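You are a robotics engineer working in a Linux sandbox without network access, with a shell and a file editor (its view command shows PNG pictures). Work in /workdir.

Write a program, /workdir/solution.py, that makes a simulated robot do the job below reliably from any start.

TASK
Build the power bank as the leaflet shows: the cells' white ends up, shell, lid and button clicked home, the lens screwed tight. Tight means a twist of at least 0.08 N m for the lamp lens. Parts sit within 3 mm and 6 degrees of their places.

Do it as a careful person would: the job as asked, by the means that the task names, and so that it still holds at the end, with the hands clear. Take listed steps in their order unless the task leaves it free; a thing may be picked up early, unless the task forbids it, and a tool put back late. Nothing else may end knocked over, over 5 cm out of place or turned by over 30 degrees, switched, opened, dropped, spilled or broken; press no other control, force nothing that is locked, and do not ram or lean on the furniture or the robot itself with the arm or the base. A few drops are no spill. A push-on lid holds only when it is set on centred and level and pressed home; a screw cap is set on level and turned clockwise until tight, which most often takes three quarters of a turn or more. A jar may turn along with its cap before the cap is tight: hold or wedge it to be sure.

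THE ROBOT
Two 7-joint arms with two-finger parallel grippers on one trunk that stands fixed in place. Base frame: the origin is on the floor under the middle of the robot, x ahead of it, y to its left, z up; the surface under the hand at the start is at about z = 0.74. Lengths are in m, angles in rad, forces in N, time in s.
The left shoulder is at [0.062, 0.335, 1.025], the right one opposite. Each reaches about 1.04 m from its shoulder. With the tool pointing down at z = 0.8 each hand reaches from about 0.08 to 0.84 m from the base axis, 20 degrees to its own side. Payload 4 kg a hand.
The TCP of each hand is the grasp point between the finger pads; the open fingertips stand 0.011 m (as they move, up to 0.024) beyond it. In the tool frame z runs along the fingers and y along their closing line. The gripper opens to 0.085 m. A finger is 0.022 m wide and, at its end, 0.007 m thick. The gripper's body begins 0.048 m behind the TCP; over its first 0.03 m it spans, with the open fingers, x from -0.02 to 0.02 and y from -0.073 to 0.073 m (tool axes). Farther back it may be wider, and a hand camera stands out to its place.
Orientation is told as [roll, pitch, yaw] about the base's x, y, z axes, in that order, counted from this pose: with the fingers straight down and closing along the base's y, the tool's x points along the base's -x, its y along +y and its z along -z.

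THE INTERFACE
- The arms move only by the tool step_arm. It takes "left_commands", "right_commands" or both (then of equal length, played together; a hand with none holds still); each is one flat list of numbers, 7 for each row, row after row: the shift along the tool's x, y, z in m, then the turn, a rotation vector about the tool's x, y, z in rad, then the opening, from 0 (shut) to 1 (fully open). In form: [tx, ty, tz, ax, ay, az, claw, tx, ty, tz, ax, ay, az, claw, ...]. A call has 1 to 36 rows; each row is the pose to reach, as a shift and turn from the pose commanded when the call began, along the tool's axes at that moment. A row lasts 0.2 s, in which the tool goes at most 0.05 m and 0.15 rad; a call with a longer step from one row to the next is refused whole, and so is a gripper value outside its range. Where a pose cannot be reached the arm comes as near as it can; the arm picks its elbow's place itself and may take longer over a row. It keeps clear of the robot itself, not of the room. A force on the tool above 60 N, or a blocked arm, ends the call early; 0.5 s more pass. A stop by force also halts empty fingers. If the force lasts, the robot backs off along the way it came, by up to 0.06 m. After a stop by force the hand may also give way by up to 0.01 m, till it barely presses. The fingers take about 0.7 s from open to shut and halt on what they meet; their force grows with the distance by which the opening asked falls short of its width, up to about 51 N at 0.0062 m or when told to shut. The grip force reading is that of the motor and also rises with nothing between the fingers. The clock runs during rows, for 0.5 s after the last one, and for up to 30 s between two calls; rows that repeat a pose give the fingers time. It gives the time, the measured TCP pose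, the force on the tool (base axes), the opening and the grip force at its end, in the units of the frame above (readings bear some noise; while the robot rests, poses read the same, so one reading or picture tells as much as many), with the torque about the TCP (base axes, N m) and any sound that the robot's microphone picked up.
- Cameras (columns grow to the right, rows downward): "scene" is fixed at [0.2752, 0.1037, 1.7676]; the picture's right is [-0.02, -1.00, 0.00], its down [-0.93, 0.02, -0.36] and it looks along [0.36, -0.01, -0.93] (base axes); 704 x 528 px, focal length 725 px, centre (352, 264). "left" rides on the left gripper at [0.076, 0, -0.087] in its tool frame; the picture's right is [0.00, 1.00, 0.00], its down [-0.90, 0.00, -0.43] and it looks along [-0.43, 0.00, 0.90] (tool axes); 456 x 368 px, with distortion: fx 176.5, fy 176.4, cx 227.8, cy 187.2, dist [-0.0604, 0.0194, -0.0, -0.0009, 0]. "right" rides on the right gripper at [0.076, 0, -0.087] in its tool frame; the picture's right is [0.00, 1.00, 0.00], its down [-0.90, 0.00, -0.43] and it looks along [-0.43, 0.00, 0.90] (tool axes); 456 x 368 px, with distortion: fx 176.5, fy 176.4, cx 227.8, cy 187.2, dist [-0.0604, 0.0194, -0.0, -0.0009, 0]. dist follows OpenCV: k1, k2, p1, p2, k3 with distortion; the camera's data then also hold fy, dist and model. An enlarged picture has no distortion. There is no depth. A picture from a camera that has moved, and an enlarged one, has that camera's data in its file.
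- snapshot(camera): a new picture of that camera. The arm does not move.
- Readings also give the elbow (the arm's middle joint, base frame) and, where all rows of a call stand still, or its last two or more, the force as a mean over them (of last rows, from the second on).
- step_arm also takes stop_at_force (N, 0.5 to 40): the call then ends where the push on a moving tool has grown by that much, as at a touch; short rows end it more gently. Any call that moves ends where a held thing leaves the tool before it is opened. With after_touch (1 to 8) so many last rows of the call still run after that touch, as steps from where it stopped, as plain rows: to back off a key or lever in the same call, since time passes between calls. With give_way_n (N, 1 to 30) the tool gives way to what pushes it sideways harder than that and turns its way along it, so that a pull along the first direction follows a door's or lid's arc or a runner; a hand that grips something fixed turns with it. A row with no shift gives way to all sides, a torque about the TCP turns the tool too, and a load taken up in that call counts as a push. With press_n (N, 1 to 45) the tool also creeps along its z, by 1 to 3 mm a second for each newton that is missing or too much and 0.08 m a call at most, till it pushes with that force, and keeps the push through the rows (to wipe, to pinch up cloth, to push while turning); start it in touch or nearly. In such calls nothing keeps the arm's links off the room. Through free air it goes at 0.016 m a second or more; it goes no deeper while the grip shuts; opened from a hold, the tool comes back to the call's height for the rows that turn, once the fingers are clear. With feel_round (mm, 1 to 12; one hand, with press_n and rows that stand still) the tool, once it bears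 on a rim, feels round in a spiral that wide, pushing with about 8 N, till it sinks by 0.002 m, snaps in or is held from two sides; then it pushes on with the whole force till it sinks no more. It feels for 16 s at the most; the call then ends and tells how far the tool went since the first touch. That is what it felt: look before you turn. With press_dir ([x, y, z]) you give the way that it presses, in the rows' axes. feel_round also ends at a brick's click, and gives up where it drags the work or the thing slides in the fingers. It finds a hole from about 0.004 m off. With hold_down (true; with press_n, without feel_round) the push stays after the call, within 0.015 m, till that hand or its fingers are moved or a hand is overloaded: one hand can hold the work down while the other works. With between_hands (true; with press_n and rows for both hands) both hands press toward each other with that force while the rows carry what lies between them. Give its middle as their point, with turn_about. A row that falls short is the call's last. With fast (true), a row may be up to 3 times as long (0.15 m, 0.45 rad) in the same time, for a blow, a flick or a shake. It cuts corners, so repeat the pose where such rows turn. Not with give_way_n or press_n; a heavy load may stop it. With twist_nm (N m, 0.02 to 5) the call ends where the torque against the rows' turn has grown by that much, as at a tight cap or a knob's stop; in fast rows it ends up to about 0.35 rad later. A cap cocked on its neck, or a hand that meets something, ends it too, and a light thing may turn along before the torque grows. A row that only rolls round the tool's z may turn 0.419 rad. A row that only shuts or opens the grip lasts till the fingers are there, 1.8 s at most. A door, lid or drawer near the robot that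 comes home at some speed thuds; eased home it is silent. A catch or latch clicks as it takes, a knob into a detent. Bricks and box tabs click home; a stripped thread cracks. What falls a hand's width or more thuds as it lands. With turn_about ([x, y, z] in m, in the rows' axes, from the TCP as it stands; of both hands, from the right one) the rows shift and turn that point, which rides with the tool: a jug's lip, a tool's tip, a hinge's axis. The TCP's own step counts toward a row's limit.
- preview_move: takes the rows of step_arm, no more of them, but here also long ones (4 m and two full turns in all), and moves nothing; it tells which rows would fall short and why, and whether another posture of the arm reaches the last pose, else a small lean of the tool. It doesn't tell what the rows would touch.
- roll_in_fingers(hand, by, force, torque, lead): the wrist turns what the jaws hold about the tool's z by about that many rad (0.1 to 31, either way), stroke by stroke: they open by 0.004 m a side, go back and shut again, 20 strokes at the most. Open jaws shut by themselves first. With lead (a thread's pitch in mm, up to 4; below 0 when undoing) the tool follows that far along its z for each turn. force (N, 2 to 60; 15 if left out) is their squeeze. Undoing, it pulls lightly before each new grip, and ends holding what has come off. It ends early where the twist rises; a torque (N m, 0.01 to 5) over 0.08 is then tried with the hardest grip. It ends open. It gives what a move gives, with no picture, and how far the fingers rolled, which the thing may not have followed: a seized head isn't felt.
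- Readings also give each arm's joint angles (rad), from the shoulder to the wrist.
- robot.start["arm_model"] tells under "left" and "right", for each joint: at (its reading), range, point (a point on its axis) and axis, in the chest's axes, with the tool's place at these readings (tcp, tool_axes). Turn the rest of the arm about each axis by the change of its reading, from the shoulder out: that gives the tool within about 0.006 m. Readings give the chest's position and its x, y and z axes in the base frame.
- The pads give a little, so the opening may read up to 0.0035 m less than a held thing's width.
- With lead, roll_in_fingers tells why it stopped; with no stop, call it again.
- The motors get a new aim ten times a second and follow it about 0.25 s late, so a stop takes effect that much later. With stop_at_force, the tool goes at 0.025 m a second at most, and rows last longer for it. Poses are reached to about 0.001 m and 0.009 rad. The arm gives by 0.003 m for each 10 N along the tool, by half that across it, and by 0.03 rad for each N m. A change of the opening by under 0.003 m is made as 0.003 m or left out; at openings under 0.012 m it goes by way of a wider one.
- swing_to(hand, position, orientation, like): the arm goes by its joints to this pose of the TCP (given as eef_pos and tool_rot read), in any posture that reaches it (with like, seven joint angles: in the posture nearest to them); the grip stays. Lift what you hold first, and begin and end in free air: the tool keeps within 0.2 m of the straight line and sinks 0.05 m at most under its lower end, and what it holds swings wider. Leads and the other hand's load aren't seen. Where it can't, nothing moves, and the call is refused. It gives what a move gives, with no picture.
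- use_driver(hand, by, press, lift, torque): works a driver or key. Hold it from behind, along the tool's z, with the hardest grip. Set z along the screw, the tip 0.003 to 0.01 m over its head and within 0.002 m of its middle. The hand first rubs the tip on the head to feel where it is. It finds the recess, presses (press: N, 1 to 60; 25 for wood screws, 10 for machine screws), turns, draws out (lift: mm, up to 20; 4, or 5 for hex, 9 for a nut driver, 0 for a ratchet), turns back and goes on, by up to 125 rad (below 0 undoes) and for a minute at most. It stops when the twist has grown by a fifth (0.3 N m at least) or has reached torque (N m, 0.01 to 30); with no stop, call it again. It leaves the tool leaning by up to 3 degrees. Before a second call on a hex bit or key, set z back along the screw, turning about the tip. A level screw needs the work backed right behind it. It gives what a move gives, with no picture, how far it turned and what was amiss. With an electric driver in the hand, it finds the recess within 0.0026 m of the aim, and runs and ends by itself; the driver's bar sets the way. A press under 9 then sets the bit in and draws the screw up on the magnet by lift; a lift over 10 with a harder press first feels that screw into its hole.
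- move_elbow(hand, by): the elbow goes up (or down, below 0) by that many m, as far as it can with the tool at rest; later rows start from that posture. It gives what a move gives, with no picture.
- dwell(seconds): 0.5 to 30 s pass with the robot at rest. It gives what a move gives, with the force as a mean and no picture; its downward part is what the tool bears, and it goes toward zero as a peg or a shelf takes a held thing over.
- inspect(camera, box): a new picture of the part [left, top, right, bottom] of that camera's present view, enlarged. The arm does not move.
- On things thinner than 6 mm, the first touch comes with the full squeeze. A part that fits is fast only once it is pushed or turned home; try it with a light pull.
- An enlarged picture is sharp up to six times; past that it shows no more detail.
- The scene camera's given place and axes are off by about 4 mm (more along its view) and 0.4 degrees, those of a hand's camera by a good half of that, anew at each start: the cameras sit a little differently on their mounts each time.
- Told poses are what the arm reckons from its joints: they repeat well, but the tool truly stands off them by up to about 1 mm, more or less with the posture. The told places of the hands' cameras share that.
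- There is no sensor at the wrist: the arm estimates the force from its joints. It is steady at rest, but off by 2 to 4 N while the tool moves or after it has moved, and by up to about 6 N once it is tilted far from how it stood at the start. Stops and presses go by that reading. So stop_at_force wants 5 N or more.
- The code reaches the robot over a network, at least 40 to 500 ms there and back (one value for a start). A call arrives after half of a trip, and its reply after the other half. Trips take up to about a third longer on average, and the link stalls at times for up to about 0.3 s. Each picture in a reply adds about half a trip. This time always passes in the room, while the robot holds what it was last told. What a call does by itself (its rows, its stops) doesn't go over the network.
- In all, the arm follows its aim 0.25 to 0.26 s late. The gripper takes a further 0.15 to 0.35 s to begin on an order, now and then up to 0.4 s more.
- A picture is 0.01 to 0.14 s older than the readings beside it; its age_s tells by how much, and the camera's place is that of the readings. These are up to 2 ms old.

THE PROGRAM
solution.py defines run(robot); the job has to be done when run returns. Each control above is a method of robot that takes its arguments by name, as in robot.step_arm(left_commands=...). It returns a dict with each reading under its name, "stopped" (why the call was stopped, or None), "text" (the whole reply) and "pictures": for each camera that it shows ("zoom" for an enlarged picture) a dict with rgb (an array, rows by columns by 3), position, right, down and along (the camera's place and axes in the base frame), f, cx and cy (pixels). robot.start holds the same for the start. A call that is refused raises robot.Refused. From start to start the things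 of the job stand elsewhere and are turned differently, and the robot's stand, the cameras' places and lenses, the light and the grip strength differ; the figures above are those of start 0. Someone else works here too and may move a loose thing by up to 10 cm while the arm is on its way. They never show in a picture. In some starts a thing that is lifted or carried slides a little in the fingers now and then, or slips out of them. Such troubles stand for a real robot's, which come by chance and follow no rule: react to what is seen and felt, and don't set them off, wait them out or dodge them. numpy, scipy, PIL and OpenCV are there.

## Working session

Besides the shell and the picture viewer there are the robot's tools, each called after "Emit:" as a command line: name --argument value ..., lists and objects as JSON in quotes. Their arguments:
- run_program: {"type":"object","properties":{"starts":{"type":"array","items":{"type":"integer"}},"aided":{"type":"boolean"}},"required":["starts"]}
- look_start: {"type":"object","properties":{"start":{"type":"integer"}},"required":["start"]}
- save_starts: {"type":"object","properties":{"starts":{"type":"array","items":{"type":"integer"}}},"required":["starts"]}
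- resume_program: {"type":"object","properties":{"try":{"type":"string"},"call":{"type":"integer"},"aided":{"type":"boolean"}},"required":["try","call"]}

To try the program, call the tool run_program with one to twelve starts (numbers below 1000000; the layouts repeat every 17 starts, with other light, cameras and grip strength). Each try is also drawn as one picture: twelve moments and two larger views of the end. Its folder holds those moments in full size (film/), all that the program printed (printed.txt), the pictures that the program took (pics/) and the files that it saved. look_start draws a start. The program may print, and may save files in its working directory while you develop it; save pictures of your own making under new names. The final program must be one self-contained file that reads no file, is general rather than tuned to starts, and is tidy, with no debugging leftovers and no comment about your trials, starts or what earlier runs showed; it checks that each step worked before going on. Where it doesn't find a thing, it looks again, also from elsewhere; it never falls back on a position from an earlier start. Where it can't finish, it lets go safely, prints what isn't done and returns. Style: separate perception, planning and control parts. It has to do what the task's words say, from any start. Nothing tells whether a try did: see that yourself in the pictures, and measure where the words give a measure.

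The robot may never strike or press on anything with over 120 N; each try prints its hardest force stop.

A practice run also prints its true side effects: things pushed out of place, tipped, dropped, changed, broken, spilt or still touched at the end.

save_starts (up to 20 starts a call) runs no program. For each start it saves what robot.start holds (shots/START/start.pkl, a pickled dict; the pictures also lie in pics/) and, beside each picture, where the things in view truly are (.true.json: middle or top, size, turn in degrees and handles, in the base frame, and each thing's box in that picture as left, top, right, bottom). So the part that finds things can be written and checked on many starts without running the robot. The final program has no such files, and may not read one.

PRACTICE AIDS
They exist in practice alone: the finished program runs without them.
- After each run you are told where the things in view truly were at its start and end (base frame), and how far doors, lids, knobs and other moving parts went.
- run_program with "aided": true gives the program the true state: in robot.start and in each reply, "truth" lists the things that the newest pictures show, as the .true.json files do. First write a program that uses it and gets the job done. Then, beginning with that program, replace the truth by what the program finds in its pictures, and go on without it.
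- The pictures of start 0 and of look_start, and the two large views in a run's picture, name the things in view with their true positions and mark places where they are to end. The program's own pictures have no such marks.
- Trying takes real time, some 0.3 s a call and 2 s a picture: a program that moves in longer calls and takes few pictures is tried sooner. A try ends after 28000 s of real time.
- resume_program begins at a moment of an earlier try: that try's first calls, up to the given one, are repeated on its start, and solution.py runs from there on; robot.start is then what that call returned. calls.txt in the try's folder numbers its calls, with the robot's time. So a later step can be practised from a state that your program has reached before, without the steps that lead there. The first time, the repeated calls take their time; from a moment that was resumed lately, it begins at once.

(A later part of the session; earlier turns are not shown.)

```bash
cd /workdir && wc -l src/*.py && cat src/a_geometry.py src/b_models.py
```

```text
  108 src/a_geometry.py
  277 src/b_models.py
  310 src/c_vision.py
  172 src/c_worldfind.py
   46 src/d_kinematics.py
  208 src/e_planner.py
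  101 src/f_arm.py
  344 src/g_builder.py
 1566 total
"""Builds the power bank: cells, contact cover, board, shell, lid, lens and button.

Perception finds the parts by colour and fits their known shapes to the edges in the hand cameras'
pictures. Planning picks arm, grip and set-down places that are in reach and clear of everything else.
Control carries that out with guarded moves and checks every step by sight, touch and sound.
Poses are 4 x 4 matrices, lengths are in metres.
"""
import itertools
from dataclasses import dataclass, replace

import cv2
import numpy as np
from scipy.optimize import least_squares
from scipy.spatial.transform import Rotation

MM = 0.001
DEG = np.pi / 180
X, Y, Z = np.eye(3)
TOOL_DOWN = np.diag([-1.0, 1.0, -1.0])


class Trouble(Exception):
    """A step did not work out."""


# ======================================================================================== geometry

def unit(v):
    return np.asarray(v, float) / np.linalg.norm(v)


def turn(vector):
    """Rotation matrix of a rotation vector."""
    return cv2.Rodrigues(np.asarray(vector, float))[0]


def turn_vector(rotation):
    return Rotation.from_matrix(rotation).as_rotvec()


def turn_onto(a, b):
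    """The least rotation that takes direction a to direction b."""
    axis = np.cross(a, b)
    if np.linalg.norm(axis) < 1e-9:
        return np.eye(3) if np.dot(a, b) > 0 else turn(np.pi * unit(np.cross(a, [0.6, 0.8, 0.1])))
    return turn(unit(axis) * angle_between(a, b))


def angle_between(a, b):
    return float(np.arctan2(np.linalg.norm(np.cross(a, b)), np.dot(a, b)))


def wrap(angle):
    return (angle + np.pi) % (2 * np.pi) - np.pi


def make_pose(position=(0, 0, 0), rotation=None):
    pose = np.eye(4)
    pose[:3, 3] = position
    if rotation is not None:
        pose[:3, :3] = rotation
    return pose


def inverse(pose):
    return make_pose(-pose[:3, :3].T @ pose[:3, 3], pose[:3, :3].T)


def apply(pose, points):
    return np.asarray(points, float) @ pose[:3, :3].T + pose[:3, 3]


def shifted(pose, shift):
    """The pose moved along the axes of the frame that it is given in."""
    return make_pose(pose[:3, 3] + shift, pose[:3, :3])


def nudged(pose, step):
    """The pose after a shift and a turn (six numbers) along its own axes."""
    return pose @ make_pose(step[:3], turn(step[3:]))


def difference(a, b):
    """The step that nudges pose a into pose b."""
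    relative = inverse(a) @ b
    return np.r_[relative[:3, 3], turn_vector(relative[:3, :3])]


def tool_down(position, yaw=0.0):
    return make_pose(position, turn(yaw * Z) @ TOOL_DOWN)


def box_corners(low, high):
    return np.array(list(itertools.product(*zip(low, high))), float)


def tilt_and_roll(start, goal):
    """The turn from one pose to another, split into a tilt of the z axis and a roll about it."""
    tilt = turn_onto(start[:3, 2], goal[:3, 2])
    rest = (tilt @ start[:3, :3]).T @ goal[:3, :3]
    return turn_vector(tilt), np.arctan2(rest[1, 0], rest[0, 0])


def between(start, goal, shares, roll):
    """Poses at these shares of the straight way from start to goal, rolling about z by that much in all."""
    tilt = tilt_and_roll(start, goal)[0]
    return [make_pose(start[:3, 3] + s * (goal[:3, 3] - start[:3, 3]), turn(s * tilt) @ start[:3, :3] @ turn(s * roll * Z))
            for s in shares]
# ======================================================================================== shapes of things
# Sizes are given in mm. A part's own frame has its origin at the middle of its foot, and x along its length.

# Colour channels, as weights on R, G and B, in which a surface stands out from what is round it.
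CHANNELS = {
    "bright": (0.3, 0.4, 0.3), "dark": (-0.3, -0.4, -0.3), "purple": (0.3, -1.0, 0.7), "warm": (0.7, -0.5, -0.2),
    "blue": (-0.4, -0.3, 0.7), "yellow": (0.35, 0.35, -0.7), "any": None,
}


@dataclass
class Patch:
    """A convex shape whose outline shows as an edge while the cosine between normal and line of sight is in range."""
    points: np.ndarray
    channel: str
    normal: np.ndarray = None
    facing: tuple = (0.25, 1.0)
    exact: bool = True


@dataclass
class Mark:
    """Print that tells a part's look-alike ends apart: points on it, points off it, and the surface's normals."""
    on: np.ndarray
    off: np.ndarray
    normals: np.ndarray
    channel: str
    contrast: float


@dataclass(eq=False)
class Kind:
    """How a kind of part looks, the room it takes, and which of its sides may be on top."""
    name: str
    boxes: np.ndarray
    patches: list
    symmetry: int = 2
    tops: tuple = (Z,)
    twins: tuple = ()
    mark: Mark = None
    detail: float = 1.5 * MM
    stand: float = 0.0

    def __post_init__(self):
        self.low, self.high = self.boxes[:, 0].min(0), self.boxes[:, 1].max(0)
        self.middle = (self.low + self.high) / 2
        self.radius = np.linalg.norm(self.high - self.middle)
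        self.round = self.symmetry > 4
        self.spins = np.array([self.turned(2 * np.pi * k / self.symmetry * Z) for k in range(self.symmetry)])
        self.skin = np.concatenate([surface_points(low, high, self.round) for low, high in self.boxes])

    def turned(self, vector):
        """The part's pose after a turn about its middle, in its own frame."""
        return make_pose(self.middle - turn(vector) @ self.middle, turn(vector))

    def resting(self, top, yaw, floor_point):
        """The pose with that side on top and its middle above a point on the floor."""
        rotation = turn(yaw * Z) @ turn_onto(top, Z)
        height = ((self.middle - self.skin) @ top).max()
        return make_pose(floor_point + height * Z - rotation @ self.middle, rotation)


@dataclass(eq=False)
class Part:
    kind: Kind
    pose: np.ndarray
    told_apart: bool = False

    @property
    def middle(self):
        return apply(self.pose, self.kind.middle)

    @property
    def skin(self):
        return apply(self.pose, self.kind.skin)

    @property
    def body(self):
        return self.pose, self.kind.boxes


def rectangle(length, width, z, x=0.0, y=0.0):
    return np.array([[x + i * length / 2, y + j * width / 2, z] for i in (-1, 1) for j in (-1, 1)]) * MM


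def circle(diameter, z, x=0.0, y=0.0, count=36):
    angles = np.arange(count) * 2 * np.pi / count
    return np.c_[x + diameter / 2 * np.cos(angles), y + diameter / 2 * np.sin(angles), np.full(count, z)] * MM


def block(length, width, bottom, top):
    return np.r_[rectangle(length, width, bottom), rectangle(length, width, top)]


def cylinder(diameter, bottom, top):
    return np.r_[circle(diameter, bottom), circle(diameter, top)]


def box(length, width, bottom, top, x=0.0, y=0.0):
    return np.array([[[x - length / 2, y - width / 2, bottom], [x + length / 2, y + width / 2, top]]]) * MM


def grid(*axes):
    return np.array(list(itertools.product(*axes)), float)


def surface_points(low, high, is_round=False, spacing=5 * MM):
    axes = [np.linspace(a, b, int((b - a) / spacing) + 2) for a, b in zip(low, high)]
    if is_round:
        return np.concatenate([circle((high - low)[0] / MM, z / MM, count=24) for z in axes[2]] + [[high * Z]])
    points = grid(*axes)
    return points[(np.isclose(points, low) | np.isclose(points, high)).any(1)]


POCKETS = [(0, 11.5), (0, -11.5), (24, 11.5), (-24, 11.5), (24, -11.5), (-24, -11.5)]
LETTERING = grid(np.linspace(-24, 24, 97), (-28, 28), np.linspace(42, 47, 8)) * MM

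MAT = Kind("mat", box(658, 298, -6, 0), [])
STAND = Kind("board's stand", box(70, 42, -8, 0), [])
HOLDER = Kind(
    "holder", np.r_[box(100, 72, 0, 12), box(78, 50, 12, 20)],
    [Patch(block(84, 56, 6, 12), "dark", exact=False), Patch(rectangle(75.8, 47.8, 20), "bright", Z),
     *(Patch(circle(21.66, 20, *pocket), "dark", Z) for pocket in POCKETS),
     *(Patch(circle(10.1, 5, *pocket), "bright", Z, (0.92, 1)) for pocket in POCKETS)])
CELL = Kind(
    "cell", box(18.4, 18.4, 0, 65),
    [Patch(cylinder(18.3, 1.0, 63.9), "purple"), Patch(circle(14.9, 64.8), "bright", Z, (0.4, 1))],
    symmetry=24, tops=(Z, X), twins=(np.pi * X,),
    mark=Mark(circle(18.4, 58), circle(18.4, 45), circle(2 / MM, 0), "bright", 0.3))
COVER = Kind(
    "cover", np.r_[box(77, 49, 0, 11), box(4, 4, 11, 18, -29), box(4, 4, 11, 18, 29)],
    [Patch(block(77, 49, 0, 10.9), "bright"), Patch(rectangle(77, 49, 10.9), "bright", Z),
     *(Patch(rectangle(64, 8, 11, 0, y), "any", Z) for y in (-11.5, 11.5))])
BOARD = Kind(
    "board", np.r_[box(70, 42, 0, 1.6), box(16, 16, 1.6, 10.6)],
    [Patch(rectangle(69.6, 41.2, 1.6), "any", Z), Patch(rectangle(15.6, 15.6, 10.8), "bright", Z),
     Patch(rectangle(12.85, 5.85, 11.1), "dark", Z), *(Patch(circle(5.15, 1.6, x), "any", Z) for x in (-29, 29))],
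    symmetry=1, twins=(np.pi * Z,), stand=8 * MM,
    mark=Mark(rectangle(6, 0.4, 10.6, 0, 1.2), rectangle(6, 0.4, 10.6, 0, -1.4), Z, "blue", 0.2))
SHELL = Kind(
    "shell", np.r_[box(84, 2.5, 0, 74, 0, -26.75), box(84, 2.5, 0, 74, 0, 26.75), box(2.5, 56, 0, 74, -40.75), box(2.5, 56, 0, 74, 40.75)],
    [Patch(block(84, 56, 0, 74), "warm"), Patch(rectangle(84, 56, 74), "bright", Z, (0.6, 1)),
     Patch(rectangle(79, 51, 73), "dark", Z, (0.6, 1)),
     *(Patch(grid((-42, 42), [28 * side], (0, 74)) * MM, "warm", side * Y, (0.6, 1)) for side in (-1, 1))],
    tops=(Z, Y, X), twins=(np.pi * Y,),
    mark=Mark(LETTERING, LETTERING * [1, 1, -1] + 74 * MM * Z, np.sign(LETTERING * Y), "dark", 0.04))
LID = Kind(
    "lid", np.r_[box(78, 50, 0, 4.5), box(84, 56, 4.5, 14.7), box(18, 18, 14.7, 20.8, -23)],
    [Patch(block(84, 56, 4.3, 14.7), "dark"), Patch(rectangle(84, 56, 14.7), "any", Z),
     Patch(circle(16, 20.8, -23), "bright", Z), Patch(circle(7.9, 20.8, -23), "yellow", Z),
     Patch(rectangle(15.1, 8.2, 14.7, 3), "bright", Z), Patch(rectangle(11, 2.2, 14.7, 3, 0.9), "blue", Z),
     Patch(rectangle(17, 17, 14.7, 27), "dark", Z)],
    symmetry=1)
LENS = Kind(
    "lens", np.r_[box(27.6, 27.6, 0, 14.3), box(16, 16, 14.3, 19)],
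    [Patch(circle(27.1, 13.9), "any", Z), Patch(circle(22.95, 14.15), "any", Z)],
    symmetry=24, detail=0.5 * MM)
BUTTON = Kind(
    "button", box(14, 14, 0, 15),
    [Patch(np.r_[block(14, 14, 1, 14), block(12, 12, 0, 15)], "warm"),
     Patch(circle(6.1, 15), "bright", Z, (0.5, 1)), Patch(circle(3.9, 15), "dark", Z, (0.5, 1))],
    symmetry=4, tops=(Z, X), twins=(np.pi * X, *(side * np.pi / 2 * axis for axis in (X, Y) for side in (-1, 1))),
    mark=Mark(circle(5, 15), circle(9, 15), Z, "bright", 0.3))

KINDS_BY_COLOUR = {"purple": [CELL], "warm": [SHELL, BUTTON], "dark": [HOLDER, LID], "pale": [COVER, LENS, BOARD, CELL]}

# The bench, in the mat's frame: x along the mat to the right, y away from the robot.
WORK_AREA = np.array([[-545, -440], [585, 340]]) * MM
LEAFLET_FOOT, LEAFLET_LEAN, LEAFLET = 168 * MM, 30 * DEG, box(600, 200, -10, 305, 0, 100)
TABLE = 0.74
MAT_TOP = TABLE + 6 * MM
MAT_COLOUR = np.array([84.0, 116.5, 99.5])

FULL_OPENING = 0.085
CAMERA_MOUNT = make_pose([0.076, 0, -0.087], turn(-25.5 * DEG * Y) @ turn(90 * DEG * Z))


def fingertip(opening):
    """How far the fingertips stand beyond the TCP: they swing forward as the gripper shuts."""
    return np.sqrt(0.0571 ** 2 - (opening / 2 - 0.005) ** 2) - 0.032


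def finger_boxes(opening):
    """Pads, their backings and their links, in the tool's frame."""
    gap, tip = opening / 2 / MM, fingertip(opening) / MM
    shapes = [(16, 6.8, tip - 3, tip), (22, 6.8, tip - 38, tip - 2.6), (15, 13.5, tip - 38, tip - 6), (36, 31, -60, tip - 37)]
    return np.concatenate([box(width, thickness, back, front, 0, side * (gap + thickness / 2))
                           for width, thickness, back, front in shapes for side in (-1, 1)])


PALM_BOXES = np.r_[box(40, 146, -105, -46), box(76, 76, -150, -62), box(26, 32, -126, -87, -42),
                   box(34, 32, -121, -87, 77), box(122, 102, -168, -143, 15), box(96, 96, -300, -168)]


def pad_faces(opening):
    """The pads' grey side faces, which the hand's own camera sees."""
    gap, tip = opening / 2 / MM, fingertip(opening) / MM
    return [Patch(grid([11], side * (gap + np.array([1.64, 6.73])), (tip - 37.4, tip - 3.4)) * MM, "bright", X) for side in (-1, 1)]


# ======================================================================================== the job

@dataclass
class Grip:
    """The tool's pose in a part's frame. A part is only built in with a final grip."""
    tool: np.ndarray
    width: float
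    final: bool
    cost: float

    @property
    def opening(self):
        return min(self.width + 12 * MM, FULL_OPENING)


def grips(width, stances, finals=0, across=Y, top=Z, origin=(0, 0, 0), cost=0.0):
    """Grips across a width. A stance is the tool's lean from the top in degrees, and the fingertips' place aside and up."""
    found = []
    for index, (lean, aside, up) in enumerate(stances):
        for side in np.cross(across, top) * np.array([[1], [-1]])[:2 if lean % 180 or aside else 1]:
            along = -np.cos(lean * DEG) * top - np.sin(lean * DEG) * side
            tcp = (origin + aside * side + up * top) * MM - fingertip(width * MM) * along
            found += [Grip(make_pose(tcp, np.c_[np.cross(closing, along), closing, along]), width * MM, index < finals, cost)
                      for closing in (across, -across)]
    return found


GRIPS = {
    CELL: grips(18.3, [(0, 0, 53), (0, 6.5, 53), (15, 0, 51), (30, 0, 49), (37, 0, 46), (45, -1, 45), (53, -1, 44),
                       (70, -4, 38), (90, -6, 33), (135, -1, 20)], finals=2),
    COVER: grips(49, [(0, 0, 2), (15, -4, 4), (30, -6, 6)], finals=1) + grips(49, [(0, 0, 7.5)], cost=1.0)
    + grips(77, [(0, 0, 2), (15, -4, 4), (30, -6, 6)], across=X, cost=0.8),
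    BOARD: grips(16, [(0, 0, 3.2), (15, -3, 5.2), (30, -5, 7)], finals=1)
    + grips(16, [(0, 0, 3.2), (15, -3, 5.2), (30, -5, 7)], across=X, cost=0.2),
    SHELL: grips(56, [(0, 0, 49), (15, 0, 51), (30, 4, 54), (45, 24, 56), (90, 17, 37), (135, 24, 18), (180, 0, 25)], finals=1)
    + grips(74, [(0, 0, 8), (15, 0, 10), (30, 4, 12)], across=Z, top=Y, origin=(0, 0, 37), cost=0.2)
    + grips(2.5, [(45, -13, 64), (135, -13, 10)], across=X, origin=(40.75, 0, 0)),
    LID: grips(56, [(0, 0, 6.5), (15, -2, 6.5), (30, -5, 7)], finals=1) + grips(56, [(0, 0, 10), (0, 20, 7), (15, 20, 7)], cost=0.6),
    LENS: grips(27.6, [(0, 0, 3.5), (15, -2, 5), (30, -4, 7)], finals=1) + grips(27.6, [(0, 0, 8)], cost=0.4),
    BUTTON: grips(14, [(0, 0, 9), (0, 0, 3), (20, -2, 5.5), (45, 0.7, 8.2), (90, -4, 7.5), (90, 2, 7.5), (135, 0.7, 6.8),
                       (180, 0, 12)], finals=1),
}


@dataclass
class Seat:
    """A part's place on another, and how it gets there.

    The part comes to rest that far above its place until it is screwed down, or pressed with the fingers press_gap apart.
    Between cells the fingers close across a given direction, and stand aside to clear the neighbours.
    """
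    kind: Kind
    base: Kind
    place: tuple
    rest: float = 0.0
    press_gap: float = None
    across: np.ndarray = None
    aside: tuple = (0, 0)

    def on(self, base_pose):
        return base_pose @ make_pose(np.array(self.place) * MM)


STEPS = [
    Seat(CELL, HOLDER, (0, 11.5, 5)),
    Seat(CELL, HOLDER, (0, -11.5, 5), across=X),
    Seat(CELL, HOLDER, (24, 11.5, 5), across=Y),
    Seat(CELL, HOLDER, (-24, 11.5, 5), across=Y),
    Seat(CELL, HOLDER, (24, -11.5, 5), across=unit(X + Y), aside=(4.6, -4.6)),
    Seat(CELL, HOLDER, (-24, -11.5, 5), across=unit(X - Y), aside=(-4.6, -4.6)),
    Seat(COVER, HOLDER, (0, 0, 63)),
    Seat(BOARD, COVER, (0, 0, 11)),
    Seat(SHELL, COVER, (0, 0, -51), rest=1 * MM, press_gap=46 * MM),
    Seat(LID, SHELL, (0, 0, 69.2), rest=1 * MM, press_gap=36 * MM),
    Seat(LENS, LID, (-23, 0, 14.8), rest=2 * MM),
    Seat(BUTTON, LID, (27, 0, 8.8), rest=1 * MM, press_gap=0.0),
]
```

```bash
cd /workdir && cat src/d_kinematics.py src/e_planner.py
```

```text
# ======================================================================================== planning

class Kinematics:
    """One arm's joint angles for tool poses, with the elbow straight above the line from shoulder to wrist."""

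    LOWEST = np.array([-2.0, -0.5, -0.1, 0.42, -1.9, 0.3, -2.72])
    HIGHEST = np.array([2.0, 2.0, 0.1, 2.35, 1.9, 1.9, 2.72])

    def __init__(self, model, chest):
        points, axes = np.array(model["point"]), np.array(model["axis"])
        tool = Rotation.from_matrix(np.array(model["tool_axes"]).T).as_matrix()
        for k in reversed(range(7)):
            back = turn(-model["at"][k] * unit(axes[k]))
            tool, axes[k:] = back @ tool, axes[k:] @ back.T
        self.upright_tool = tool
        self.signs = np.sign(axes[:, 1] + axes[:, 2])
        self.shoulder = apply(chest, points[1])
        self.upper, self.fore, self.hand = np.linalg.norm(np.diff([*points[1::2], model["tcp"]], axis=0), axis=1)

    def solve(self, poses):
        """For an array of poses: joint angles, whether they are well inside their ranges, and the wrist's places."""
        poses = np.reshape(poses, (-1, 4, 4))
        wrists = poses[:, :3, 3] - self.hand * poses[:, :3, 2]
        reach = wrists - self.shoulder
        span = np.linalg.norm(reach, axis=1)
        bend = np.arccos(np.clip((span ** 2 - self.upper ** 2 - self.fore ** 2) / (2 * self.upper * self.fore), -1, 1))
        lean = np.arccos(reach[:, 2] / span) - np.arctan2(self.fore * np.sin(bend), self.upper + self.fore * np.cos(bend))
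        heading = np.arctan2(reach[:, 1], reach[:, 0])
        forearm = Rotation.from_euler("ZY", np.c_[heading, lean + bend]).as_matrix()
        wrist = forearm.transpose(0, 2, 1) @ poses[:, :3, :3] @ self.upright_tool.T
        joints = self.signs * np.c_[heading, lean, 0 * lean, bend, np.arctan2(wrist[:, 1, 2], wrist[:, 0, 2]),
                                    np.arccos(np.clip(wrist[:, 2, 2], -1, 1)), np.arctan2(wrist[:, 2, 1], -wrist[:, 2, 0])]
        inside = ((joints > self.LOWEST) & (joints < self.HIGHEST)).all(1)
        return joints, inside, wrists

    def strain(self, poses):
        """A cost for each pose that grows toward the ends of the joints' ranges, and is infinite beyond them."""
        joints, inside, _ = self.solve(poses)
        room = np.minimum(joints - self.LOWEST, self.HIGHEST - joints)[:, 3:]
        return np.where(inside, 0.02 * np.abs(joints[:, 6]) + (np.maximum(0.3 - room, 0) ** 2).sum(1) * 5, np.inf)

    def drawn_in(self, pose):
        """The pose, moved level toward the shoulder if it is out of reach."""
        reach = pose[:3, 3] - self.hand * pose[:3, 2] - self.shoulder
        most = np.sqrt(max((self.upper + self.fore - 0.014) ** 2 - reach[2] ** 2, 0))
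        return shifted(pose, -unit(reach * [1, 1, 0]) * max(np.linalg.norm(reach[:2]) - most, 0))
def cloud(boxes, spacing):
    return np.float32(np.concatenate([surface_points(low, high, spacing=spacing) for low, high in boxes]))


PALM_CLOUD = cloud(PALM_BOXES, 30 * MM)


def finger_cloud(opening):
    boxes = finger_boxes(opening)
    return np.r_[cloud(boxes[:6], 9 * MM), cloud(boxes[6:], 16 * MM)]


class Terrain:
    """The height of what stands on the bench, on a millimetre grid."""

    CORNER, SHAPE = np.array([-0.1, -0.9]), (1300, 1800)

    def __init__(self, bench, parts):
        self.heights, self._widened = np.full(self.SHAPE, 2.0, np.float32), {}
        self._draw(apply(bench.mat, box_corners([*WORK_AREA[0], 0], [*WORK_AREA[1], 0])), TABLE)
        self._draw(apply(bench.mat, box_corners(MAT.low - 2 * MM, MAT.high + 2 * MM)), MAT_TOP)
        pose, ((low, high),) = bench.leaflet
        for up in np.arange(0, high[2], 5 * MM):
            strip = apply(pose, box_corners([low[0], 0, up], [high[0], 0, high[2] + 0.2]))
            self._draw(strip, strip[:, 2].min() + 5 * MM)
        lumps = [apply(part.pose, surface_points(low, high, part.kind.round, 1.0)) for part in parts for low, high in part.kind.boxes]
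        for lump in sorted(lumps, key=lambda points: points[:, 2].max()):
            self._draw(lump, lump[:, 2].max())

    def _draw(self, points, height):
        cells = np.round((points[:, :2] - self.CORNER) / MM).astype(np.int32)
        cv2.fillConvexPoly(self.heights, cv2.convexHull(np.ascontiguousarray(cells[:, ::-1])), float(height))

    def under(self, points, margin):
        """The greatest height within a margin round each point."""
        size = 2 * round(margin / MM) + 1
        if size not in self._widened:
            shape = cv2.MORPH_ELLIPSE if size < 16 else cv2.MORPH_RECT
            self._widened[size] = cv2.dilate(self.heights, cv2.getStructuringElement(shape, (size, size)))
        rows, columns = (((points[..., k] - np.float32(self.CORNER[k])) * 1000 + 0.5).astype(np.int32).clip(0, self.SHAPE[k] - 1)
                         for k in (0, 1))
        return self._widened[size][rows, columns]

    def clearance(self, poses, points, margin):
        """For each pose, how far the points that ride on it stay above the terrain."""
        poses = np.float32(poses)
        world = np.float32(points) @ poses[:, :3, :3].transpose(0, 2, 1) + poses[:, None, :3, 3]
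        return (world[..., 2] - self.under(world, margin)).min(1)


@dataclass
class Leg:
    """One carry. Spin turns the part into the look-alike pose that the grip is meant for; goal is that pose's end."""
    part: Part
    side: str
    grip: Grip
    spin: np.ndarray
    goal: np.ndarray
    to_seat: bool
    cost: float

    @property
    def tool(self):
        return self.part.pose @ self.spin @ self.grip.tool


class Planner:
    """Chooses arms, grips, places to set things down and to look from, and the ways there."""

    SIDES = ("left", "right")
    PARKS = {"left": tool_down([0.33, 0.40, 1.08], 90 * DEG), "right": tool_down([0.33, -0.42, 1.08], -90 * DEG)}
    HOVER, REGRIP_COST = 55 * MM, 2.0

    def __init__(self, bench, kinematics):
        self.bench, self.kinematics = bench, kinematics

    def strain(self, side, poses):
        """The cost of poses for an arm, infinite out of its reach and near the trunk or the other arm's parked hand."""
        poses = np.reshape(poses, (-1, 4, 4))
        other = self.PARKS["right" if side == "left" else "left"][:2, 3]
        hand = poses[:, :2, 3] - np.array([0, 0.5, 1])[:, None, None] * self.kinematics[side].hand * poses[:, :2, 2]
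        free = ((np.linalg.norm(hand - other, axis=-1) > 0.21) & (hand[..., 0] > 0.24)).all(0)
        return np.where(free, self.kinematics[side].strain(poses), np.inf)

    def crowding(self, terrain, tools, grip):
        """A cost for the hand coming to tool poses along its fingers: infinite where it would touch something."""
        fingers = np.r_[finger_cloud(grip.opening), cloud(finger_boxes(grip.width)[:4], 20 * MM)]
        costs = np.zeros(len(tools))
        for back in np.linspace(0, self.HOVER, 3):
            open_ = np.flatnonzero(np.isfinite(costs) & ((back == 0) | (tools[:, 2, 2] > -0.999)))
            poses = tools[open_] @ make_pose(-back * Z)
            for points, least, roomy in ((fingers, 2 * MM, 7 * MM), (PALM_CLOUD, 12 * MM, 25 * MM)):
                spare = 0.6 * MM if points is fingers else 6 * MM
                costs[open_] += np.where(terrain.clearance(poses, points, least) < spare, np.inf, 0)
                costs[open_] += 0.4 * (back == 0) * (terrain.clearance(poses, points, roomy) < spare)
        return costs

    def hold_costs(self, kind, poses, terrain, askew, lift, allowed=None):
        """What it costs to hold a part at poses, by pose, arm, grip and spin. Askew is how far the jaws may be off level."""
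        costs = np.full((len(poses), 2, len(GRIPS[kind]), kind.symmetry), np.inf)
        spun = np.reshape(poses, (-1, 1, 4, 4)) @ kind.spins
        for index, grip in enumerate(GRIPS[kind]):
            tools = spun @ grip.tool
            usable = (tools[..., 2, 2] < -np.cos(58 * DEG)) & (np.abs(tools[..., 2, 1]) < np.sin(askew))
            which, spin = np.nonzero(usable if allowed is None else usable & allowed(grip, tools))
            if len(which) == 0:
                continue
            tools = tools[which, spin]
            stops = np.array([tools, tools @ make_pose(-self.HOVER * Z), make_pose(lift * Z) @ tools])
            strain = np.array([self.strain(side, stops).reshape(3, -1).max(0) for side in self.SIDES])
            reached = np.isfinite(strain).any(0)
            strain[:, reached] += self.crowding(terrain, tools[reached], grip)
            costs[which, :, index, spin] = (strain + grip.cost + 1 + tools[:, 2, 2] + np.abs(tools[:, 2, 1])).T
        return costs

    def seat_costs(self, seat, goal):
        def allowed(grip, tools):
            local = inverse(goal) @ tools
            fits = grip.final & (np.linalg.norm(local[..., :2, 3] - np.array(seat.aside) * MM, axis=-1) < MM)
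            return fits if seat.across is None else fits & (np.abs(local[..., :3, 1] @ seat.across) > 0.999)
        terrain = Terrain(self.bench, [part for part in self.bench.loose if part.kind is not seat.kind])
        return self.hold_costs(seat.kind, [goal], terrain, 5 * DEG, self.bench.top_of_build() - goal[2, 3] + 0.02, allowed)[0]

    def set_downs(self, part, terrain):
        """Poses on free, flat spots of the mat or the table before it, and a cost for each."""
        kind, reach = part.kind, np.linalg.norm((part.kind.high - part.kind.low)[:2]) / 2 + 0.02
        spots = apply(self.bench.mat, grid(np.arange(-270, 271, 60), (-215, -100, -50, 0, 50), [0]) * MM)
        spots[:, 2] = self.bench.floor(spots)
        spots = spots[(terrain.under(spots, reach) <= MAT_TOP + MM) & (np.abs(self.bench.within_mat(spots)) > reach - 0.02)]
        rests = [kind.resting(top, yaw, np.zeros(3)) for top in kind.tops[:2]
                 for yaw in np.arange(0, 360 / (kind.symmetry if top is Z else 1), 22.5) * DEG]
        poses = np.array([shifted(rest, spot) for spot in spots for rest in rests]).reshape(-1, 4, 4)
        free = terrain.clearance(poses, cloud([(kind.low, kind.high)], 15 * MM), 6 * MM) > -MM
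        costs = 0.5 * np.linalg.norm(poses[:, :3, 3] - part.middle, axis=1) + 0.5 * (self.bench.within_mat(poses[:, :3, 3]) < 0)
        return poses[free], costs[free]

    def next_leg(self, parts, seat):
        """The best next carry toward filling a seat with one of the parts; if they are hemmed in, one that makes room."""
        goal = seat.on(self.bench.built_in(seat.base).pose)
        legs = [self.direct_leg(part, seat, goal) for part in parts if part.told_apart]
        if not any(legs):
            legs = [self.staging_leg(part, seat, goal) for part in parts]
        if any(legs):
            return min(filter(None, legs), key=lambda leg: leg.cost + np.linalg.norm(leg.part.middle - goal[:3, 3]))
        middles = np.array([part.middle for part in parts] + [goal[:3, 3]])
        others = sorted(set(self.bench.loose) - set(parts), key=lambda other: np.linalg.norm(middles - other.middle, axis=1).min())
        return next(filter(None, map(self.staging_leg, others[:3])), None)

    def direct_leg(self, part, seat, goal):
        """The best way to carry a part straight to its seat, if there is one."""
        start = self.hold_costs(part.kind, [part.pose], Terrain(self.bench, self.bench.things(part)), 25 * DEG, 0.06)[0]
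        return self._best_leg(part, start, self.seat_costs(seat, goal)[None], [goal], True)

    def staging_leg(self, part, seat=None, goal=None):
        """The first of several carries that bring a part to its seat or, with no seat given, one that takes it elsewhere."""
        terrain = Terrain(self.bench, self.bench.things(part))
        start = self.hold_costs(part.kind, [part.pose], terrain, 25 * DEG, 0.06)[0]
        poses, onward = self.set_downs(part, terrain)
        if np.isinf(start).all() or len(poses) == 0:
            return None
        holds = self.hold_costs(part.kind, poses, terrain, 2 * DEG, 0.06)
        if seat is None:
            onward += np.where(np.linalg.norm(poses[:, :3, 3] - part.middle, axis=1) > 0.12, 0, np.inf)
        else:
            each, to_go = holds.min(-1), self.seat_costs(seat, goal).min(-1)
            for _ in range(3):
                from_spot = onward + self.REGRIP_COST + (each + to_go).min((1, 2))
                to_go = np.minimum(to_go, (each + from_spot[:, None, None]).min(0))
            onward = from_spot
        return self._best_leg(part, start, holds + onward[:, None, None, None], poses, False)

    def _best_leg(self, part, start, ends, poses, to_seat):
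        totals = start.min(-1) + ends.min(-1)
        which, arm, grip = np.unravel_index(totals.argmin(), totals.shape)
        if np.isinf(totals.min()):
            return None
        spin, end_spin = part.kind.spins[[start[arm, grip].argmin(), ends[which, arm, grip].argmin()]]
        return Leg(part, self.SIDES[arm], GRIPS[part.kind][grip], spin, poses[which] @ end_spin, to_seat, totals.min())

    def viewpoint(self, point, height, bearing, slant, active):
        """An arm, if need be not the active one, and an upright tool pose that see a point as nearly as may be from a bearing."""
        yaws = np.arange(0, 2 * np.pi, 15 * DEG)
        eyes = [point + height * (Z - np.tan(slant) * turn(yaw * Z) @ X) for yaw in yaws]
        tools = np.array([tool_down(eye, yaw) @ make_pose(-CAMERA_MOUNT[:3, 3]) for eye, yaw in zip(eyes, yaws)])
        hand = np.r_[PALM_CLOUD, finger_cloud(FULL_OPENING)]
        clear = Terrain(self.bench, self.bench.things()).clearance(tools, hand, 15 * MM) > 20 * MM
        costs = np.array([self.strain(side, tools) + 0.3 * (side != active) for side in self.SIDES])
        costs += np.where(clear, np.abs(wrap(yaws + np.pi - bearing)), np.inf)
        arm, best = np.unravel_index(costs.argmin(), costs.shape)
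        return (self.SIDES[arm], tools[best]) if np.isfinite(costs.min()) else None

    def look_past_load(self, side, over):
        """A pose beside one over the build, from which the camera sees the build past the part in the fingers."""
        poses = np.array([over @ make_pose([-aside, 0, -0.025]) for aside in (0.065, 0.045, 0.025)])
        return next((pose for pose, strain in zip(poses, self.strain(side, poses)) if np.isfinite(strain)), over)

    def route(self, side, start, joints, goal, opening, load):
        """Up, across and down to a goal, above all that may be in the way: the two upper poses, and the roll between them."""
        kinematics = self.kinematics[side]
        wanted = (kinematics.solve(kinematics.drawn_in(goal))[0][0, 6] - joints[6]) * kinematics.signs[6]
        roll = wanted + wrap(tilt_and_roll(start, goal)[1] - wanted)
        poses = np.array(between(start, goal, np.linspace(0, 1, 40), roll))
        poses[:, 2, 3] = 0
        terrain = Terrain(self.bench, self.bench.things())
        tallest = max([MAT_TOP, *(part.skin[:, 2].max() for part in self.bench.loose)])
        terrain.heights = np.where(terrain.heights > 1.5, tallest, np.maximum(terrain.heights, tallest)).astype(np.float32)
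        height = 20 * MM - terrain.clearance(poses, np.r_[PALM_CLOUD, finger_cloud(opening), load], 20 * MM).min()
        return [shifted(pose, max(height - pose[2, 3], 0) * Z) for pose in (start, goal)], roll
```

```bash
cd /workdir && cat src/f_arm.py
```

```text
# ======================================================================================== control

class Arm:
    """One arm with its gripper and camera."""

    ROW_TIME, ROW_SHIFT, ROW_TURN, CALL_TURN, TOUCH = 0.2, 0.045, 0.14, 2.6, 9.0

    def __init__(self, robot, side):
        self.robot, self.side = robot, side
        chest = make_pose(robot.start["chest position"], np.transpose(robot.start["chest axes"]))
        self.kinematics = Kinematics(robot.start["arm_model"][side], chest)
        self.lens = robot.start["pictures"][side]
        self.mount, self.gains, self.reading_error = CAMERA_MOUNT, np.ones(3), np.zeros(3)
        self.opening, self.snaps = FULL_OPENING, 0
        self._note(robot.start)

    def _note(self, reply):
        rotation = Rotation.from_euler("xyz", reply[self.side + "_tool_rot"]).as_matrix() @ TOOL_DOWN
        self.pose = make_pose(reply[self.side + "_eef_pos"] + self.reading_error, rotation)
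        self.joints = np.array(reply[self.side + "_joint angles"])
        self.width = reply[self.side + "_width"]
        self.snaps += "snap" in reply.get("text", "").partition("heard:")[2]
        return reply.get("stopped")

    def play(self, poses, **guards):
        """Runs the tool through the poses, one a row; returns why it stopped early, if it did."""
        poses, stopped = list(poses), None
        while poses and not stopped:
            rows = []
            while poses and len(rows) < 36 and np.linalg.norm(difference(self.pose, poses[0])[3:]) < self.CALL_TURN:
                rows.append([*difference(self.pose, poses.pop(0)), self.opening / FULL_OPENING])
            if np.linalg.norm(rows[0][:3]) > 0.05 or np.linalg.norm(rows[0][3:6]) > 0.15:
                return "the arm fell short of its path"
            stopped = self._note(self.robot.step_arm(**{self.side + "_commands": np.ravel(rows).tolist()}, **guards))
        return stopped

    def line(self, start, goal, pace=1.0, roll=None):
        """Poses, a row apart and easing in and out, on the straight way to a goal."""
        tilt, short_roll = tilt_and_roll(start, goal)
        roll = short_roll if roll is None else roll
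        rows = max(np.linalg.norm(goal[:3, 3] - start[:3, 3]) / self.ROW_SHIFT, np.hypot(np.linalg.norm(tilt), roll) / self.ROW_TURN)
        speeds = np.r_[0.5, np.ones(int(rows / pace)), 0.5]
        return between(start, goal, np.cumsum(speeds) / speeds.sum(), roll)

    def move(self, goal, pace=1.0, **guards):
        return self.play([*self.line(self.pose, goal, pace), goal], **guards)

    def set_opening(self, opening):
        self.opening = float(np.clip(opening, 0, FULL_OPENING))
        return self.play([self.pose] * 2)

    def feel_to(self, goal, speed=0.012):
        """Moves slowly to a goal, or until the tool touches something."""
        return self.move(goal, speed * self.ROW_TIME / self.ROW_SHIFT, stop_at_force=self.TOUCH)

    def press(self, force, **how):
        return self.play([self.pose] * 8, press_n=force, **how)

    def screw(self, angle, torque, pitch):
        return self._note(self.robot.roll_in_fingers(hand=self.side, by=angle, force=15, torque=torque, lead=pitch / MM))

    def swing(self, goal):
        """Goes by the joints into the elbow-up posture at a goal."""
        angles = Rotation.from_matrix(goal[:3, :3] @ TOOL_DOWN).as_euler("xyz")
        return self._note(self.robot.swing_to(hand=self.side, position=goal[:3, 3].tolist(), orientation=angles.tolist(),
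                                              like=self.kinematics.solve(goal)[0][0].tolist()))

    def look(self, points):
        """An enlarged picture that takes in the points. Its camera's pose tells the tool's more exactly than the readings."""
        local = apply(inverse(self.pose @ self.mount), points)
        flat = local[:, :2] / np.maximum(local[:, 2:], 0.3 * np.linalg.norm(local, axis=1, keepdims=True))
        squared = (flat ** 2).sum(1, keepdims=True).clip(0, 3)
        k1, k2 = self.lens["dist"][:2]
        pixels = self.lens["f"] * flat * (1 + k1 * squared + k2 * squared ** 2) + [self.lens["cx"], self.lens["cy"]]
        full = np.array(self.lens["rgb"].shape[1::-1])
        pixels = pixels.clip(0, full)
        size = full * np.clip((np.ptp(pixels, axis=0) / full).max(), 1 / 6, 1)
        corner = np.clip((pixels.min(0) + pixels.max(0) - size) / 2, 0, full - size)
        picture = self.robot.inspect(camera=self.side, box=np.r_[corner, corner + size].round().astype(int).tolist())["pictures"]["zoom"]
        axes = Rotation.from_matrix(np.transpose([picture["right"], picture["down"], picture["along"]])).as_matrix()
        tool = make_pose(picture["position"], axes) @ inverse(CAMERA_MOUNT)
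        self.reading_error = self.reading_error + tool[:3, 3] - self.pose[:3, 3]
        self.pose = tool
        return View(picture, tool @ self.mount, tool, self.width, self.gains)

    def look_at(self, point, radius):
        return self.look(point + radius * np.r_[circle(2 / MM, 0, count=8) @ (self.pose @ self.mount)[:3, :3].T])

    def look_wide(self):
        return self.look(apply(self.pose @ self.mount, rectangle(6, 6, 1)))

    def calibrate(self):
        """Finds how the camera sits on the gripper."""
        for opening in (0.059, 0.045, 0.07):
            self.set_opening(opening)
            tip, side = fingertip(opening), opening / 2 + 0.016
            mount = calibrate(self.look(apply(self.pose, box_corners([0.011, -side, tip - 0.045], [0.011, side, tip + 0.006]))), self.width)
            if mount is not None:
                self.mount = mount
                return
        raise Trouble(f"the {self.side} camera does not show its fingers")
```

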